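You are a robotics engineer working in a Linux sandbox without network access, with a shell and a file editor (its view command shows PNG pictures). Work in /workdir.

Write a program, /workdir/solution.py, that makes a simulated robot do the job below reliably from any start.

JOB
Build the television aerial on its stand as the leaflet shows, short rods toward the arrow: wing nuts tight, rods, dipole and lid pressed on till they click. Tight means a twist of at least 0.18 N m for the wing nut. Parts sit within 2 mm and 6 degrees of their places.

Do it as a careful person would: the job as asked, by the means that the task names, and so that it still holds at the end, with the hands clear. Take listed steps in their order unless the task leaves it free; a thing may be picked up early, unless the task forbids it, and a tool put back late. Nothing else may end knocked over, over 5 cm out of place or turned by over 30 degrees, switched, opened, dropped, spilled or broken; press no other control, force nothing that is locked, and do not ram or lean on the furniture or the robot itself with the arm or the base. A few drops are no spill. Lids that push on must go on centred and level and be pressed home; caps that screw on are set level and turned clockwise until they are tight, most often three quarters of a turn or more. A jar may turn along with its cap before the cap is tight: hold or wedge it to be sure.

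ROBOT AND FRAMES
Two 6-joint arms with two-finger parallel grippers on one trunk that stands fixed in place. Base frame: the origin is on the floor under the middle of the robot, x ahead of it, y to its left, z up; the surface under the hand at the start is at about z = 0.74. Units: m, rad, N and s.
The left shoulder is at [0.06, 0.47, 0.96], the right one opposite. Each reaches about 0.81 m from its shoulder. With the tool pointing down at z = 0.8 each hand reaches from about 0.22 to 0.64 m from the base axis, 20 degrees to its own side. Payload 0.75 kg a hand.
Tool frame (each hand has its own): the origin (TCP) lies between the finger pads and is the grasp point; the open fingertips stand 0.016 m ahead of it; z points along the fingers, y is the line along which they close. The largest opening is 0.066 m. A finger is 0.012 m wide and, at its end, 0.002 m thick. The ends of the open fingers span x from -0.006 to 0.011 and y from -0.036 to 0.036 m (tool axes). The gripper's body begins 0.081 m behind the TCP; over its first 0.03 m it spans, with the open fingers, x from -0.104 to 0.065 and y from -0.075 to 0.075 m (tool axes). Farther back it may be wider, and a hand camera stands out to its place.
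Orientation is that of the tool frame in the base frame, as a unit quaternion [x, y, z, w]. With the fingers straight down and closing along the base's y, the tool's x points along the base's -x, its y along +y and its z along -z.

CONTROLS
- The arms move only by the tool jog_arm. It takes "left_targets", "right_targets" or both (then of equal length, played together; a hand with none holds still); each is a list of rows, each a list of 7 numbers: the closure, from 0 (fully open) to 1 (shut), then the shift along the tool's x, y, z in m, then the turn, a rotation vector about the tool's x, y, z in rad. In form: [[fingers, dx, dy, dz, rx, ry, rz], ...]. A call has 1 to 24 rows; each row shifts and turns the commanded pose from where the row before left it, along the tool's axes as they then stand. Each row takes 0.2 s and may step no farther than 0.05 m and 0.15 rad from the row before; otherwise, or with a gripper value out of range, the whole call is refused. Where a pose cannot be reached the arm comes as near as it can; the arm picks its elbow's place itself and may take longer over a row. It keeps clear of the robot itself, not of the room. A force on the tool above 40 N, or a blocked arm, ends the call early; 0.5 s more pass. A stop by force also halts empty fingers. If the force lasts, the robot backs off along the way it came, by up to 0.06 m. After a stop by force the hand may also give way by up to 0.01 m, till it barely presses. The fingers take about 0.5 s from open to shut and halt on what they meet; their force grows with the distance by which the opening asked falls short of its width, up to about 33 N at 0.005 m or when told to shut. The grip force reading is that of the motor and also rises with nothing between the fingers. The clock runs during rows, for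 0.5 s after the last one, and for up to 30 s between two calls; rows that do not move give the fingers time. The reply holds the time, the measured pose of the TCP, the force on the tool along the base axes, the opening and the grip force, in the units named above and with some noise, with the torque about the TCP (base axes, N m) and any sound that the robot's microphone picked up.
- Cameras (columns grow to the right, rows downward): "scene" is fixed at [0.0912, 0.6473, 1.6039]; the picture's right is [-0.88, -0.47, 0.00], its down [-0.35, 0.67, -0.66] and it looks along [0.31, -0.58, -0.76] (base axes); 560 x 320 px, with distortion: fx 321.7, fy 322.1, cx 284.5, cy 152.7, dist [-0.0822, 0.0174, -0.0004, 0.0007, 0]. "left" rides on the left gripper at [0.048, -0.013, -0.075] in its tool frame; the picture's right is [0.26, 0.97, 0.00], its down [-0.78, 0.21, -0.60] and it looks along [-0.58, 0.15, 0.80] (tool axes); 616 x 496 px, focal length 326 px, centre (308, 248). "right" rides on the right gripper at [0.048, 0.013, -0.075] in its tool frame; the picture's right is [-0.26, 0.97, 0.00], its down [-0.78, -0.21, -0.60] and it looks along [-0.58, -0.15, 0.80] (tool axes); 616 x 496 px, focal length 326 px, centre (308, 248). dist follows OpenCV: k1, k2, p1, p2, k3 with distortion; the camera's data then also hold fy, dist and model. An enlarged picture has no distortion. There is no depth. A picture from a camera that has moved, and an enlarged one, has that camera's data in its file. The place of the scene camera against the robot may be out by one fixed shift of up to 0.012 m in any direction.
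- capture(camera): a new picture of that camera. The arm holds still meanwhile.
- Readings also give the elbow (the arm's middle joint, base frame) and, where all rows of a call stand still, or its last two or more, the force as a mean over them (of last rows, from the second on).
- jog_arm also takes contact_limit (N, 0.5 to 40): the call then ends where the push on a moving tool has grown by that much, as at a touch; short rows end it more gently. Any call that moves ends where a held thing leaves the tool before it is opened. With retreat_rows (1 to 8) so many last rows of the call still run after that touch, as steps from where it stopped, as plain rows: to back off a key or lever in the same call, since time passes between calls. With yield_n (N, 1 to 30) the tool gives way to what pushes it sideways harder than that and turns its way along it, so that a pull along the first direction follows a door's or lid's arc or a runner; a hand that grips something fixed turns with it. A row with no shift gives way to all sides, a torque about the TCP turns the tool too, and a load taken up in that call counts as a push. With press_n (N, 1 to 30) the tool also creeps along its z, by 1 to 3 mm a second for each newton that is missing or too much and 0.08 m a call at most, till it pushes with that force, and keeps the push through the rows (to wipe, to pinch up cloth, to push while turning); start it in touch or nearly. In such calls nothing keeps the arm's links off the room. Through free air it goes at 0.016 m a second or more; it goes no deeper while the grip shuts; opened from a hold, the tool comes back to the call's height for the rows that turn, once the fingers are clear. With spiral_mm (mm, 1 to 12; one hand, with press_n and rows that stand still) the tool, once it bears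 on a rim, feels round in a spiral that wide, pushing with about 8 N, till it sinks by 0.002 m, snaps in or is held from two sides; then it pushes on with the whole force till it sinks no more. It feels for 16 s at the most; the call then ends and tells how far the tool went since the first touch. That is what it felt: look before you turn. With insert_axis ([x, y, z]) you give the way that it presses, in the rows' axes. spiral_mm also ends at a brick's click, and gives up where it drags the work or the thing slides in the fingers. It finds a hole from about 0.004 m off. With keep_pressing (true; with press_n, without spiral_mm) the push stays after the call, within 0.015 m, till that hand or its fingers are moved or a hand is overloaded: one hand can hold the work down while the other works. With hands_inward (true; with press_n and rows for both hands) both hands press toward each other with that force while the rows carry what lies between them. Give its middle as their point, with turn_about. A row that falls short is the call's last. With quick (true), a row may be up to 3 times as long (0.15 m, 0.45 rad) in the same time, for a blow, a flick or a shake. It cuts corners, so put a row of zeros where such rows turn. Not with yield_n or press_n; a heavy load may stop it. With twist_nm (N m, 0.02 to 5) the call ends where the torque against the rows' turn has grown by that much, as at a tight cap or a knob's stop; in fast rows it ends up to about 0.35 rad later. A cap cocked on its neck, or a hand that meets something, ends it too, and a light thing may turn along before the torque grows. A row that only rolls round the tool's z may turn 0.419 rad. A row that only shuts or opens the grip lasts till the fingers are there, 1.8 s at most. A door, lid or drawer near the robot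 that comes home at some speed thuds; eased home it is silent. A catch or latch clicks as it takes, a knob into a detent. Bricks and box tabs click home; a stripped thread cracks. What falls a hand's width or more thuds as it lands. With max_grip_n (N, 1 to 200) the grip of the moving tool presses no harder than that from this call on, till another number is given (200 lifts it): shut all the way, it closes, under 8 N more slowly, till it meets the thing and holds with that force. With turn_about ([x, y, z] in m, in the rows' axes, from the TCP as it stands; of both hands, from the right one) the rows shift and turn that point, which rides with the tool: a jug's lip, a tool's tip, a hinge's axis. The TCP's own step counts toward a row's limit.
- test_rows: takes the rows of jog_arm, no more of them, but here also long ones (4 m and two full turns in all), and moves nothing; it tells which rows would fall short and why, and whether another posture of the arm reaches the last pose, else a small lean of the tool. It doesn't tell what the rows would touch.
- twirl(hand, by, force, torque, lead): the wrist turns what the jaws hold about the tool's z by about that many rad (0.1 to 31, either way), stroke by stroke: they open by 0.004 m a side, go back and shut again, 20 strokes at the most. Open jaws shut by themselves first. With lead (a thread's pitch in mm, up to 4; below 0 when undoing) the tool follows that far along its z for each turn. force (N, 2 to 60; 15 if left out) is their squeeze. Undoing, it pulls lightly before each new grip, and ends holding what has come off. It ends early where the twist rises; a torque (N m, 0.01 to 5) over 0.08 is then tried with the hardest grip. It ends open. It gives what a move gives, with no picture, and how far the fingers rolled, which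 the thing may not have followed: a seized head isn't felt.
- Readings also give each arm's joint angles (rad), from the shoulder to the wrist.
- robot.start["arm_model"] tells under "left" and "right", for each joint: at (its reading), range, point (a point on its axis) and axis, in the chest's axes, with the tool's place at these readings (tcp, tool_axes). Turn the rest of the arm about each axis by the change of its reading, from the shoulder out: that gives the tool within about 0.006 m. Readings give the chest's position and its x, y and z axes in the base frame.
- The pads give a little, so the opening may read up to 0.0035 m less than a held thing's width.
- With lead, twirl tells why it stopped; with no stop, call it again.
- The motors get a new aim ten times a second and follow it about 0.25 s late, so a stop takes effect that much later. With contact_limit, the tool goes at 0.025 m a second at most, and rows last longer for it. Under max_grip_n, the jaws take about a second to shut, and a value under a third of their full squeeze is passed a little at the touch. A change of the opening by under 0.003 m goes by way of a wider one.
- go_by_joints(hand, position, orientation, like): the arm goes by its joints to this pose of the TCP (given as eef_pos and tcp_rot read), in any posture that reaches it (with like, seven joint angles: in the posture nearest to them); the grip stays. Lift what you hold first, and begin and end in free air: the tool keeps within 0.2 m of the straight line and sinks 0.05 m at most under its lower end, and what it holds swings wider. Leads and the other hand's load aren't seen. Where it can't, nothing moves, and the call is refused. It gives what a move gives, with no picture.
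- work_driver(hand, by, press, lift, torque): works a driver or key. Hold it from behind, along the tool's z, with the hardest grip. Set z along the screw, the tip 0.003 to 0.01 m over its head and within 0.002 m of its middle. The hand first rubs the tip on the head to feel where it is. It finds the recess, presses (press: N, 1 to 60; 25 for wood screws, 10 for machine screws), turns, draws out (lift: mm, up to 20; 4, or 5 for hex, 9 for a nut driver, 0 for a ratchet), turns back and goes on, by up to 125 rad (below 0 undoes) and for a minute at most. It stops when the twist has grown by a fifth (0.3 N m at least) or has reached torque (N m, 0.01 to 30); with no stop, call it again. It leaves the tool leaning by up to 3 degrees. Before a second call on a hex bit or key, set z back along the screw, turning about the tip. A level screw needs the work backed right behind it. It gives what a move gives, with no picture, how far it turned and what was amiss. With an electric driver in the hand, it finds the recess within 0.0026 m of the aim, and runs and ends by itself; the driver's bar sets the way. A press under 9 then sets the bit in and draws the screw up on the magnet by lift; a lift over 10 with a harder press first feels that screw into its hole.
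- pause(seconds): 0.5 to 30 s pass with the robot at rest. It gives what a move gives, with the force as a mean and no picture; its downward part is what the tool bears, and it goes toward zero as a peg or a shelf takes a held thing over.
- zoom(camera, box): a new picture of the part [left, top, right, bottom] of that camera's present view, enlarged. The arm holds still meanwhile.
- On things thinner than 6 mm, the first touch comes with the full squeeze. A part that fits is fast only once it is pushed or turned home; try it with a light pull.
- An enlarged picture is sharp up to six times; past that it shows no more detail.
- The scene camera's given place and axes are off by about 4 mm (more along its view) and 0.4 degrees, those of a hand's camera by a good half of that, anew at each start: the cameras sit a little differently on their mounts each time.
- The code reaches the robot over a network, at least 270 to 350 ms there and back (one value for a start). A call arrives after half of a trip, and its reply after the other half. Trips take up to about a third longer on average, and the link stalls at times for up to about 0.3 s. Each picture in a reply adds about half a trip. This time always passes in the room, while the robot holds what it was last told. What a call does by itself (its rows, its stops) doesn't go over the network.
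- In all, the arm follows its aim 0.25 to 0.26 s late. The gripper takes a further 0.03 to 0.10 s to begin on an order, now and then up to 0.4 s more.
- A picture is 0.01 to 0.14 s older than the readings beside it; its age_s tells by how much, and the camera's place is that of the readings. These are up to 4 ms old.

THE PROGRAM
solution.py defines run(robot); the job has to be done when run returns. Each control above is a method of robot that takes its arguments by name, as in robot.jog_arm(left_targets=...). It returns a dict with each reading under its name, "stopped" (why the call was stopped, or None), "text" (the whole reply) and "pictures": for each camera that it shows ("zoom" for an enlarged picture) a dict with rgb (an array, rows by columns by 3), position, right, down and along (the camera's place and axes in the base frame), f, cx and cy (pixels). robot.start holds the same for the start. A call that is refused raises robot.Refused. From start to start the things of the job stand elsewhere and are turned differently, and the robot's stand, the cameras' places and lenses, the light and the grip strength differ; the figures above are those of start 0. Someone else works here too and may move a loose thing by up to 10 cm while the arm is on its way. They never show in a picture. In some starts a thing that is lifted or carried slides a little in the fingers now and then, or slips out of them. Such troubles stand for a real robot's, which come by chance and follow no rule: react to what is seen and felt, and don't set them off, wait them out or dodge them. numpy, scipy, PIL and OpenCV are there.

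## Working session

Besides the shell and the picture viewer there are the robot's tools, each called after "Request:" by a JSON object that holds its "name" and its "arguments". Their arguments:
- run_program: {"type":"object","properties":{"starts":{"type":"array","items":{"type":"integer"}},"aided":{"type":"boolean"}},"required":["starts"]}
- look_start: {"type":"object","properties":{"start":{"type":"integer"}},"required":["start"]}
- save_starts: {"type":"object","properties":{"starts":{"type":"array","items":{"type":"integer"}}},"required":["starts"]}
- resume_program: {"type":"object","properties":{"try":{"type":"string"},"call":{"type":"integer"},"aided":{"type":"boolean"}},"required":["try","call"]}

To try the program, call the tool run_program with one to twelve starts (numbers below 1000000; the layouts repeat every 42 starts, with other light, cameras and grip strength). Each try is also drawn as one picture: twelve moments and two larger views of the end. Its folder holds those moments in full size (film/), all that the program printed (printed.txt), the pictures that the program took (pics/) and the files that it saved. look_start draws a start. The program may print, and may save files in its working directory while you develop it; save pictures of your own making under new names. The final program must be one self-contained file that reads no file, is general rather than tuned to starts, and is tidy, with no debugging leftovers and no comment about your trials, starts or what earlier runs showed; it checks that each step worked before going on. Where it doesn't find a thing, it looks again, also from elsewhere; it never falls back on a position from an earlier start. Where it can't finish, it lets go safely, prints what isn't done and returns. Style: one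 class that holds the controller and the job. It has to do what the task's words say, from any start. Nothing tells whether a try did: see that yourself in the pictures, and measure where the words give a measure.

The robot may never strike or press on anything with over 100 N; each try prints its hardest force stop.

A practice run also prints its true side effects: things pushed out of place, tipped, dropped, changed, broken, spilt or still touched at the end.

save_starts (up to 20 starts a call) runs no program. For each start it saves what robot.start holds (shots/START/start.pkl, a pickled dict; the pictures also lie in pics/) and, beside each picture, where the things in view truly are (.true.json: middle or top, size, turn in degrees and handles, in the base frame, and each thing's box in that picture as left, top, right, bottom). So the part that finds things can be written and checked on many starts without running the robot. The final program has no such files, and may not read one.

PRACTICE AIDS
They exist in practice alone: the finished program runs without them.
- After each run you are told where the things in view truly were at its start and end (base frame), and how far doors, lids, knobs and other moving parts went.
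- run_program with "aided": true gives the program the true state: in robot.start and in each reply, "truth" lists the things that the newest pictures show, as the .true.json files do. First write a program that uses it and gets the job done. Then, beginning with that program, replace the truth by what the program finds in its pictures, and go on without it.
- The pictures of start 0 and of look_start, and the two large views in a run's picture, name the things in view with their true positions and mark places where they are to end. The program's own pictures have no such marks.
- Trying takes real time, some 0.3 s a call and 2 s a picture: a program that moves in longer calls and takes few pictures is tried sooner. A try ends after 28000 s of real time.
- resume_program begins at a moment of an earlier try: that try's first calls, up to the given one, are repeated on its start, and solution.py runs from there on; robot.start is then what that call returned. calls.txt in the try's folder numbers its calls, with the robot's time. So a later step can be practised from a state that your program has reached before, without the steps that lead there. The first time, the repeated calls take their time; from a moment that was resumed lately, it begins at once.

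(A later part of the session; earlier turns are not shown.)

```bash
cd /workdir; cat src/e_plan.py src/g_plan.py src/h_move.py
```

```text
# ---------------------------------------------------------------- room for the hand
BODY = assemble(box(-16, 26, -77, 77, -96, -70) + box(24, 68, -26, 26, -92, -66) + box(-35, 32, -30, 30, -215, -60)
                + box(-114, -33, -24, 24, -143, -98))
ROBOT = np.array([(x, y, 0.835) for x in (0.08, 0.13, 0.175) for y in np.arange(-0.7, 0.7, 0.01)]
                 + [(0.06 + 0.07 * np.cos(a), y + 0.07 * np.sin(a), z) for y in (-0.47, 0.47)
                    for a in np.arange(-2, 2.1, 0.25) for z in np.arange(0.85, 1.0, 0.015)])
EASEL = np.array([(0.2 + 0.35 * z, y, z) for y in np.arange(-0.25, 0.25, 0.012) for z in np.arange(0, 0.24, 0.015)])
PARKED = np.array([-0.1, -0.15, 1.55, 0, 1.65, 0])


def surface_points(shape):
    """Points along the edges and across the faces of a shape's solids."""
    points = []
    for solid in shape.solids:
        on = np.abs(solid.corners @ solid.planes[:, :3].T - solid.planes[:, 3]) < 1e-6
        for (a, faces_a), (b, faces_b) in itertools.combinations(zip(solid.corners, on), 2):
            if (faces_a & faces_b).any():
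                points.append(np.linspace(a, b, int(norm(a - b) / 0.004) + 2))
    points = np.vstack(points)
    return points[np.unique(np.round(points / 0.002), axis=0, return_index=True)[1]]


CLOUDS = {kind: surface_points(shape) for kind, shape in SHAPES.items()}


def distance(shape, points, far=0.03):
    """About how far the nearest of the points is from a shape, in its frame; far at the most."""
    low, high = shape.corners.min(0) - far, shape.corners.max(0) + far
    points = points[((points > low) & (points < high)).all(1)]
    return float((shape.planes[..., :3] @ points.T - shape.planes[..., 3:]).max(1).min(initial=far))


def lowest(shape, T):
    return float((shape.corners @ T[2, :3]).min() + T[2, 3])


def fingertips_low(T, width):
    return min(lowest(FINGERS[s], T @ shift(y=s * width / 2)) for s in (-1, 1))


def hand_room(T, width, points):
    """The room that the hand has to spare among the points; the body needs more of it than the fingers."""
    p = move(inv(T), points)
    body = min(distance(BODY, p), lowest(BODY, T) - MAT)
    p[:, 1] = np.abs(p[:, 1]) - width / 2
    return min(distance(FINGERS[1], p) - 0.001, (body - 0.005) / 2)


def arm_room(hand, q, points):
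    wrist, elbow = links(hand, q)[0][[4, 2], :3, 3]
    p = points[points[:, 2] > min(wrist[2], elbow[2]) - 0.07] - elbow
    along = wrist - elbow
    aside = p - np.outer(np.clip(p @ along / (along @ along), 0, 1), along)
    return float(np.linalg.norm(aside, axis=1).min(initial=1)) - 0.04


def lean(T):
    """How far the fingers are from pointing down."""
    return np.pi - tilt(T)


def strain(q, T):
    """How poor a posture is for fine work: a stretched arm, a leaning hand, joints near their ends."""
    if q is None or q[2] < 0.56 or lean(T) > 53 * DEG:
        return np.inf
    ends = np.maximum(0.3 - np.minimum(q - LOWEST, HIGHEST - q), 0)
    return (max(1.1 - q[2], 0) / 0.3) ** 2 + (lean(T) / (35 * DEG)) ** 2 + 10 * float(ends @ ends) + 0.1 * q[3] ** 2


# ---------------------------------------------------------------- how the parts can be held, and where they go
def grips(point, width, yaw=0, fits=True, cost=0.0, pitches=range(-48, 49, 8), rolls=(0,), depth=5.0):
    """Ways to pinch a point of a part (mm and degrees), the fingertips at most depth below it. With those that fit, it can be mounted."""
    found = []
    for flip, pitch, roll in itertools.product((0, 180), pitches, rolls):
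        R = tool_axes((yaw + flip) * DEG, pitch * DEG, roll * DEG)
        G = frame(R, np.array(point) * MM - R @ PAD)
        too_deep = (point[2] - depth) * MM - fingertips_low(G, width * MM) if fits else 0
        found.append(Rec(G=lifted(G, max(too_deep, 0)), width=width * MM, fits=fits, cost=cost))
    return found


ALL_ROUND = range(-180, 180, 15)
ROD_GRIPS = grips((0, 0, 18.5), 14, 90, depth=7) + [grip for y in (-24, 24) for grip in (
    grips((0, y, 16), 9.7, 90, cost=2.0, pitches=range(-32, 33, 16), rolls=(-15, 0, 15), depth=8)
    + grips((0, y, 16), 9.7, 90, False, 0.5, pitches=(-24, 0, 24), rolls=[r for r in ALL_ROUND if abs(r) > 15]))]
GRIPS = {
    'boom': grips((8, 0, 8.5), 15, depth=6),
    'clamp': grips((0, 0, 7.5), 22) + grips((-29, 0, 7.5), 22, fits=False, cost=0.7) + grips((29, 0, 7.5), 22, fits=False, cost=0.7),
    'nut': grips((0, 0, 5), 14.5, depth=3.8) + grips((0, 0, 12), 32, 90, False, 0.5, ALL_ROUND),
    'bracket': grips((-4.5, 0, 21), 14.8) + grips((19.5, 0, 53), 14.8, cost=0.7),
    'dipole': grips((0, 0, 20), 44.6, 90, depth=3.5) + grips((0, 0, 20), 54, cost=0.5, depth=3.7),
    'balun': grips((0, 0, 15), 16, 90, depth=6) + grips((0, 0, 15), 21.2, depth=6),
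    'lid': grips((0, 0, 14), 44, 90, depth=7) + grips((0, 0, 14), 54, cost=0.5, depth=7),
    **dict.fromkeys(ROD_LENGTHS, ROD_GRIPS)}
MIDDLES = {'stand': (0, 0, 10), 'boom': (13, 0, 7.5), 'clamp': (0, 0, 7.5), 'nut': (0, 0, 7), 'bracket': (8, 0, 34), 'dipole': (0, 0, 18), 'balun': (0, 0, 7),
           'lid': (0, 0, 15), **dict.fromkeys(ROD_LENGTHS, (0, 0, 15))}
SMALL = ('clamp', 'nut', 'balun', 'lid')


def resting(kind, R):
    """The pose into which a part falls when it is let go on a level surface (z = 0), turned by R."""
    corners = SHAPES[kind].corners - np.array(MIDDLES[kind]) * MM
    tips = spokes(UP, 16)[:16]
    for size in (0.05, 0.01, 0.002):
        ways = np.array([np.eye(3)] + [turn(size * axis) for axis in tips])
        while k := np.argmax((ways[:, 2] @ R @ corners.T).min(1) - 1e-7 * (np.arange(17) > 0)):
            R = ways[k] @ R
    return grounded(kind, R)


def grounded(kind, R):
    return lifted(frame(R), -lowest(SHAPES[kind], frame(R)))


def righting(kind, G):
    """The most upright pose in which a part held so can be set down (on z = 0), and the pose into which it then falls."""
    excess = lean(G) - 46 * DEG
    if excess < 2.5 * DEG:
        return grounded(kind, np.eye(3)), grounded(kind, np.eye(3))
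    R = turn(excess * unit(np.cross(G[:3, 2], -UP) + [1e-6, 0, 0]))
    return grounded(kind, R), resting(kind, R)


def leaflet_step(kind, on, x, z, first, turns=2):
    """A part's seat (mm) on another, how far above it they first meet, and in how many ways it can be turned there."""
    seats = [frame(rz(2 * np.pi * k / turns), (x * MM, 0, z * MM)) for k in range(turns)]
    return Rec(kind=kind, on=on, seats=seats, first=first * MM)


LEAFLET = [leaflet_step(*entry) for entry in (
    ('boom', 'stand', -10.1, 85.8, 26.2, 1), ('clamp', 'boom', 0, 6, 11.2), ('nut', 'boom', -25, 23.6, 2.6, 18), ('nut', 'boom', 25, 23.6, 2.6, 18),
    ('bracket', 'boom', -220.5, 5.5, 13, 1), ('nut', 'boom', -265, 25.4, 2.6, 18),
    ('dipole', 'boom', -125, 0.2, 14.8), ('balun', 'dipole', 0, 22, 8), ('lid', 'dipole', 0, 22, 6),
    *[('reflector', 'bracket', x, top - 9.1, 9.1) for x, top in STEPS],
    *[(kind, 'boom', x, 5.9, 9.1) for kind, places in (('red', (-68, 70)), ('yellow', (125, 180)), ('green', (235, 290))) for x in places])]


def effort(hand, T):
    return strain(inverse(hand, T, 0.04), T)


def posture_cost(hand, T, width, points, rise=0.008):
    """How hard it is to work with the tool at T, to come to it along the fingers and to rise from it."""
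    cost = effort(hand, T)
    if cost == np.inf or inverse(hand, lifted(T, rise), 0.02) is None or inverse(hand, backed(T, 0.05), 0.02) is None:
        return np.inf
    near = points[np.abs(points - backed(T, 0.06)[:3, 3]).max(1) < 0.17]
    room = np.inf
    for U in (T, backed(T, 0.02), backed(T, 0.045), lifted(T, rise)):
        room = min(room, hand_room(U, width, near))
        if room < 0:
            return np.inf
    if arm_room(hand, inverse(hand, T), points) < 0.005:
        return np.inf
    return cost + 2 * max(1 - room / 0.003, 0)


def pick_option(hand, grip, kind, T, points, skews=((0, 0),)):
    """The best way to take a part that lies at T with this grip, the jaws twisted and tipped by one of the skews (degrees)."""
    plain, best = T @ grip.G, None
    if lean(plain) > 53 * DEG or norm(plain[:2, 3] - SHOULDER[hand][:2]) > 0.76:
        return None
    floor, own, pad = max(lowest(SHAPES[kind], T), TABLE), move(T, CLOUDS[kind]), move(plain, PAD)
    for twist, tip in skews:
        cost = grip.cost + abs(twist) / 12 + abs(tip) / 8
        tool = turned(turned(plain, tip * DEG * np.cross(plain[:3, 1], UP), pad), twist * DEG * UP, pad) if twist or tip else plain
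        if cost + effort(hand, tool) >= (best.cost if best else np.inf):
            continue
        p = move(inv(tool), own)
        between = np.abs(p[(np.abs(p[:, 0] - PAD[0]) < 0.007) & (np.abs(p[:, 2] - 0.008) < 0.008), 1])
        width = max(grip.width, 2 * between.max(initial=0)) if twist or tip else grip.width
        for gap, more in ((0.007, 0), (0.011, 0.2), (0.004, 0.8)):
            opening = min(width + 2 * gap, OPENING)
            higher = max(floor + 0.0012 - fingertips_low(tool, opening), 0)
            if higher < (0.005 if tip else 0.003):
                total = cost + more + posture_cost(hand, lifted(tool, higher), opening, np.vstack([points, own]))
                if total < (best.cost if best else np.inf):
                    best = Rec(cost=total, hand=hand, grip=grip, G=inv(T) @ lifted(tool, higher), opening=opening, skew=(twist, tip), stage=None)
                    break
    return best


def transfer_picks(kind, T, points, skewed=False):
    """All the ways to take a part that lies at T; the skewed ones meet a small part at a slant."""
    skews = list(itertools.product((0, 12, -12, 24, -24, 36, -36, 48, -48), (0, 8, -8, 16, -16, 24, -24)))[1:] if skewed else [(0, 0)]
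    if kind in SMALL or not skewed:
        for grip in sorted(GRIPS[kind], key=lambda grip: lean(T @ grip.G)):
            yield from filter(None, (pick_option(hand, grip, kind, T, points, skews) for hand in HANDS))


def easiest_pick(kind, T, points):
    """The cost of the easiest way to take a part, or of the first that is easy enough."""
    least = np.inf
    for option in itertools.chain(transfer_picks(kind, T, points), transfer_picks(kind, T, points, True)):
        least = min(least, option.cost)
        if least < 2:
            break
    return least


def seat_option(hand, G, width, step, fixture, points):
    """The cost and the seat that suit a part held so best."""
    ranked = sorted((effort(hand, fixture @ seat @ G), k) for k, seat in enumerate(step.seats))
    costs = [(posture_cost(hand, fixture @ step.seats[k] @ G, width + 0.007, points, step.first + 0.008), k)
             for cost, k in ranked[:4] if cost < np.inf]
    cost, k = min(costs, default=(np.inf, 0))
    return cost, step.seats[k]


def direct_way(kind, T, points, seatings):
    """The best pick of a part at T after which it can be mounted at once."""
    best = None
    for seating in seatings:
        if best and seating.cost + seating.grip.cost >= best.cost:
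            break
        option = pick_option(seating.hand, seating.grip, kind, T, points, [(0, 0), (10, 0), (-10, 0)][:3 if kind in SMALL else 1])
        if option and (best is None or option.cost + seating.cost < best.cost):
            best = option
            best.cost += seating.cost
    return best

    # ---- planning
    def layout(self):
        """Each part's kind and pose."""
        return {name: (node.kind, self.pose(name)) for name, node in self.nodes.items() if node.kind}

    def obstacles(self, layout, without=None):
        return np.vstack([ROBOT] + [move(T, CLOUDS[kind]) for name, (kind, T) in layout.items() if name != without])

    def foresee(self, index, name):
        """The obstacles as they will be when a step's turn has come for a part, and the pose of what it goes on."""
        layout, used = self.layout(), {name, *self.mounted}
        del layout[name]
        for k in range(len(self.mounted), index):
            step = self.steps[k]
            other = step.kind if step.kind in SINGLE else k
            if other != name:
                layout[other] = (step.kind, layout[step.on][1] @ step.seats[0])
        return self.obstacles(layout), layout[self.steps[index].on][1]

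    def seatings(self, step, fixture, points):
        """The hands and grips with which a step can be done, the best first."""
        options = [Rec(hand=hand, grip=grip, cost=1.5 * seat_option(hand, grip.G, grip.width, step, fixture, points)[0])
                   for hand in HANDS for grip in GRIPS[step.kind] if grip.fits]
        return sorted([o for o in options if o.cost < np.inf], key=lambda o: o.cost + o.grip.cost)

    def free_spots(self, points):
        """Places on the mat, each with its distance to the nearest thing that stands there or hangs over it."""
        spots = move(self.pose('mat'), np.array([(x, y, 0) for x in np.arange(-0.15, 0.16, 0.025) for y in np.arange(-0.4, 0.41, 0.025)]))
        clear = cKDTree(points[:, :2]).query(spots[:, :2])[0]
        return spots[clear > 0.022], clear[clear > 0.022]

    def on_mat(self, kind, T):
        """Whether a part at T has its foot on the mat and keeps off the leaflet behind it."""
        corners = move(inv(self.pose('mat')) @ T, SHAPES[kind].corners)
        foot = corners[corners[:, 2] < corners[:, 2].min() + 0.002]
        return (np.abs(foot[:, :2]) < MAT_SIZE / 2 - 0.015).all() and np.abs(corners[:, 0]).max() < MAT_SIZE[0] / 2 + 0.01

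    def staging(self, kind, hand, G, width, now, then, seatings):
        """Where to set a held part down so that it is easy to take up again, if possible straight for its step.

        now and then are the obstacles at the two times."""
        held, lands = righting(kind, G)
        spots, clear = self.free_spots(np.vstack([now, then]))
        stretch = {h: (np.maximum(np.linalg.norm(spots[:, :2] - SHOULDER[h][:2], axis=1) - 0.5, 0) / 0.06) ** 2 for h in HANDS}
        anyhow = [Rec(hand=hand, grip=grip, cost=5.0) for grip in GRIPS[kind] if abs(lean(lands @ grip.G)) < 25 * DEG][:12]
        for takers in ([seatings[:12]] if seatings and tilt(lands) < 0.1 else []) + [anyhow]:
            rank = stretch[hand] + np.min([stretch[s.hand] for s in takers[:6]], 0) + np.maximum(0.06 - clear, 0) / 0.02
            found = []
            for k in np.argsort(rank)[:70]:
                near = [p[np.abs(p - spots[k]).max(1) < 0.32] for p in (now, then)]
                stages = [frame(rz(a), spots[k]) for a in heading(self.pose('mat')) + np.arange(12) * 30 * DEG]
                stages = [S for S in stages if self.on_mat(kind, S @ lands)]
                rough = [effort(hand, S @ held @ G) + min(s.cost + effort(s.hand, S @ lands @ s.grip.G) for s in takers) for S in stages]
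                for cost, S in sorted(zip(rough, stages), key=lambda item: item[0])[:5]:
                    room = min(distance(SHAPES[kind], move(inv(S @ lands), p)) for p in near) if cost < np.inf else 0
                    cost = posture_cost(hand, S @ held @ G, width + 0.008, near[0]) if room > 0.012 else np.inf
                    way = direct_way(kind, S @ lands, near[1], takers) if cost < np.inf else None
                    if way:
                        found.append(Rec(cost=cost + way.cost + (0.03 - room) / 0.01 + 0.3 * rank[k], T=S @ held, lands=S @ lands))
                        break
                if len(found) == 4:
                    break
            if found:
                return min(found, key=lambda o: o.cost)
        return None

    def staged_way(self, kind, T, now, then, seatings):
        """The best pick of a part at T for setting it down at a better place."""
        picks, found = list(transfer_picks(kind, T, now)), []
        picks = picks or list(transfer_picks(kind, T, now, skewed=True))
        for option in picks:
            held, lands = righting(kind, option.G)
            option.cost += 8 * tilt(lands) + 3 * tilt(inv(lands) @ held) + lean(held @ option.G)
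        for option in sorted(picks, key=lambda o: o.cost)[:6]:
            stage = self.staging(kind, option.hand, option.G, option.grip.width, now, then, seatings)
            if stage:
                found.append(Rec(**{**vars(option), 'cost': option.cost + stage.cost + 3, 'stage': stage}))
            if len(found) == 2:
                break
        return min(found, key=lambda o: o.cost, default=None)

    def best_way(self, step):
        """The part to take next for a step, and how: straight to its seat, or to a better place first."""
        layout = self.layout()
        names = [name for name, (kind, _) in layout.items() if kind == step.kind and name not in self.mounted]
        points = {name: self.obstacles(layout, name) for name in names}
        seatings = self.seatings(step, layout[step.on][1], points[names[0]] if len(names) == 1 else self.obstacles(layout))
        ways = {name: direct_way(step.kind, layout[name][1], points[name], seatings) for name in names}
        for name in sorted(names, key=lambda n: tilt(layout[n][1])):
            if min(way.cost if way else np.inf for way in ways.values()) > seatings[0].cost + 7 + 3 * self.transfers:
                staged = self.staged_way(step.kind, layout[name][1], points[name], points[name], seatings)
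                ways[name] = min(filter(None, (ways[name], staged)), key=lambda way: way.cost, default=None)
        return min(((name, way) for name, way in ways.items() if way), key=lambda item: item[1].cost, default=(None, None))

    def clearing(self, name, taken):
        """How to move a part aside now, if it will be hard to reach once the part that is to be taken has been mounted."""
        step, layout = self.steps[len(self.mounted)], self.layout()
        kind, T = layout[name]
        after = {**layout, taken: (step.kind, layout[step.on][1] @ step.seats[0])}
        if distance(SHAPES[step.kind], move(inv(after[taken][1]) @ T, CLOUDS[kind]), 0.2) >= 0.2:
            return None
        later = easiest_pick(kind, T, self.obstacles(after, name))
        now = self.obstacles(layout, name)
        if later < 3 or easiest_pick(kind, T, now) > min(later - 1, 20):
            return None
        index = max(k for k, s in enumerate(self.steps) if s.kind == kind)
        then, fixture = self.foresee(index, name)
        return self.staged_way(kind, T, now, then, self.seatings(self.steps[index], fixture, then))

    # ---- travelling
    def tool_at(self, hand, q):
        """Where the tool truly is when the joints read q."""
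        arm = shift(*-SHOULDER[hand]) @ forward(hand, q + self.joint_errors(hand, q)[0])
        return self.nodes[hand + ' base'].T @ arm @ self.nodes[hand + ' wrist'].T @ self.nodes[hand].T

    def load(self, hand):
        return next((name for name, node in self.nodes.items() if node.kind and node.parent == hand), None)

    def surroundings(self, hand):
        """Points on all that a travelling hand has to keep clear of."""
        other = links(OTHER[hand], self.q[OTHER[hand]])[0][[2, 4, 5], :3, 3]
        arm = (np.linspace(other[:-1], other[1:], 12).reshape(-1, 1, 3) + 0.07 * np.vstack([np.eye(3), -np.eye(3)])).reshape(-1, 3)
        return np.vstack([self.obstacles(self.layout(), self.load(hand)), move(self.pose('mat'), EASEL), arm])

    def clearance(self, hand, q, points):
        """The room around the hand, its load and the forearm at the joint readings q; 0.03 at the most."""
        T, load, width = self.tool_at(hand, q), self.load(hand), max(self.width(hand), OPENING * (1 - self.closure[hand]))
        bodies = [(BODY, T)] + [(FINGERS[s], T @ shift(y=s * width / 2)) for s in (-1, 1)]
        if load:
            bodies.append((SHAPES[self.nodes[load].kind], T @ self.nodes[load].T))
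        rooms = [arm_room(hand, q, points), 0.03]
        for shape, U in bodies:
            corners = move(U, shape.corners)
            near = points[((points > corners.min(0) - 0.03) & (points < corners.max(0) + 0.03)).all(1)]
            rooms += [distance(shape, move(inv(U), near)), corners[:, 2].min() - TABLE]
        return min(rooms)

    def above(self, hand, T, height):
        """Joint readings for the pose T raised to a height, and drawn in toward the shoulder as far as need be."""
        inward = unit(np.append(SHOULDER[hand][:2] - T[:2, 3], 0))
        for k in range(9):
            q = self.joints_for(hand, shift(*(0.02 * k * inward + max(height - T[2, 3], 0) * UP)) @ T, 0.02)
            if q is not None and q[2] > 0.6:
                return q
        return None

    def routes(self, hand, end):
        """Ways through the joints' space to the readings end, the shortest first."""
        S, E = self.pose(hand), self.tool_at(hand, end)
        yield [end]
        for height in (0.85, 0.9, 0.95, 1.0, 1.06):
            for out, back in ((0, 0), (0.05, 0), (0, 0.05), (0.05, 0.05)):
                first, last = backed(S, out), backed(E, back)
                stops = [self.joints_for(hand, first), self.above(hand, first, height), self.above(hand, last, height), self.joints_for(hand, last)]
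                yield [q for q in stops if q is not None] + [end]
            near = [self.above(hand, frame(T[:3, :3], SHOULDER[hand] + (T[:3, 3] - SHOULDER[hand]) * [0.8, 0.8, 1]), height) for T in (S, E)]
            yield [q for q in (self.above(hand, S, height), *near, self.above(hand, E, height)) if q is not None] + [end]

    def travel(self, hand, end, width=None):
        """Takes the hand through free air to the joint readings end, by a route with room to spare."""
        if end is None:
            raise RuntimeError('the place is out of reach')
        if width is not None:
            self.closure[hand] = 1 - width / OPENING
        points, load, best = self.surroundings(hand), self.load(hand), None
        span = np.abs(SHAPES[self.nodes[load].kind].corners).max() if load else 0
        ends = [self.clearance(hand, q, points) for q in (self.q[hand], end)]
        for stops in self.routes(hand, end):
            path, gone, last = [], [0.0], self.q[hand]
            for stop in stops:
                turns = np.abs(stop - last)
                sweep = turns @ [0.5, 0.55, 0.4, 0.1, 0.2, 0.03] + span * (turns[0] + turns[3:].sum())
                count = int(np.ceil(max(sweep / 0.045, turns[3:].sum() / 0.22 + turns[:3].sum() / 0.15) - 0.05))
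                path += [last + (stop - last) * (k + 1) / count for k in range(count)]
                gone += [gone[-1] + sweep * (k + 1) / count for k in range(count)]
                last = stop if count else last
            spare = 0.0
            for q, s in zip(path, gone[1:]):
                need = min(0.025, ends[0] - 0.002 + 0.12 * s, ends[1] - 0.002 + 0.12 * (gone[-1] - s))
                spare = min(spare, self.clearance(hand, q, points) - need)
                if best and spare <= best.spare:
                    break
            else:
                best = Rec(spare=spare, path=path or [end])
            if best.spare == 0:
                break
        log('travel', hand, len(best.path), 'spare', round(best.spare * 1e3), (np.array(ends) * 1e3).round())  # dev
        if best.spare < -0.018:
            raise RuntimeError('no free way for the hand')
        if not self.follow(hand, best.path, quick=True):
            raise RuntimeError('the hand was stopped on its way')

    def park(self, hand):
        q = PARKED
        if norm(self.q[hand] - q) > 0.2:
            self.travel(hand, q)

    def lookout(self, hand, point, reach, avoid=()):
        """Joint readings and their cost for a view of a point from about that far above, unlike the views to avoid."""
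        options, points = [], self.surroundings(hand)
        for slant, bearing, spin in itertools.product((0, 0.25, 0.5, 0.75), np.arange(8) * np.pi / 4, np.arange(12) * np.pi / 6):
            R = rz(bearing) @ ry(slant) @ rz(spin) @ DOWN
            if slant or not bearing:
                q = inverse(hand, frame(R @ rx(-0.2), point - reach * R[:, 2]) @ inv(self.lens[hand]), 0.1)
                if q is not None and q[2] > 0.7:
                    alike = sum(max(0, 1 - norm(R[:, 2] - d) / 0.5) for d in avoid)
                    options.append((4 * slant ** 2 + 0.15 * norm(q - self.q[hand]) + 0.15 * abs(q[3]) + 3 * alike, q, R[:, 2]))
        for cost, q, direction in sorted(options, key=lambda o: o[0])[:30]:
            if self.clearance(hand, q, points) > 0.025:
                return Rec(cost=cost, hand=hand, q=q, direction=direction)
        return None
```

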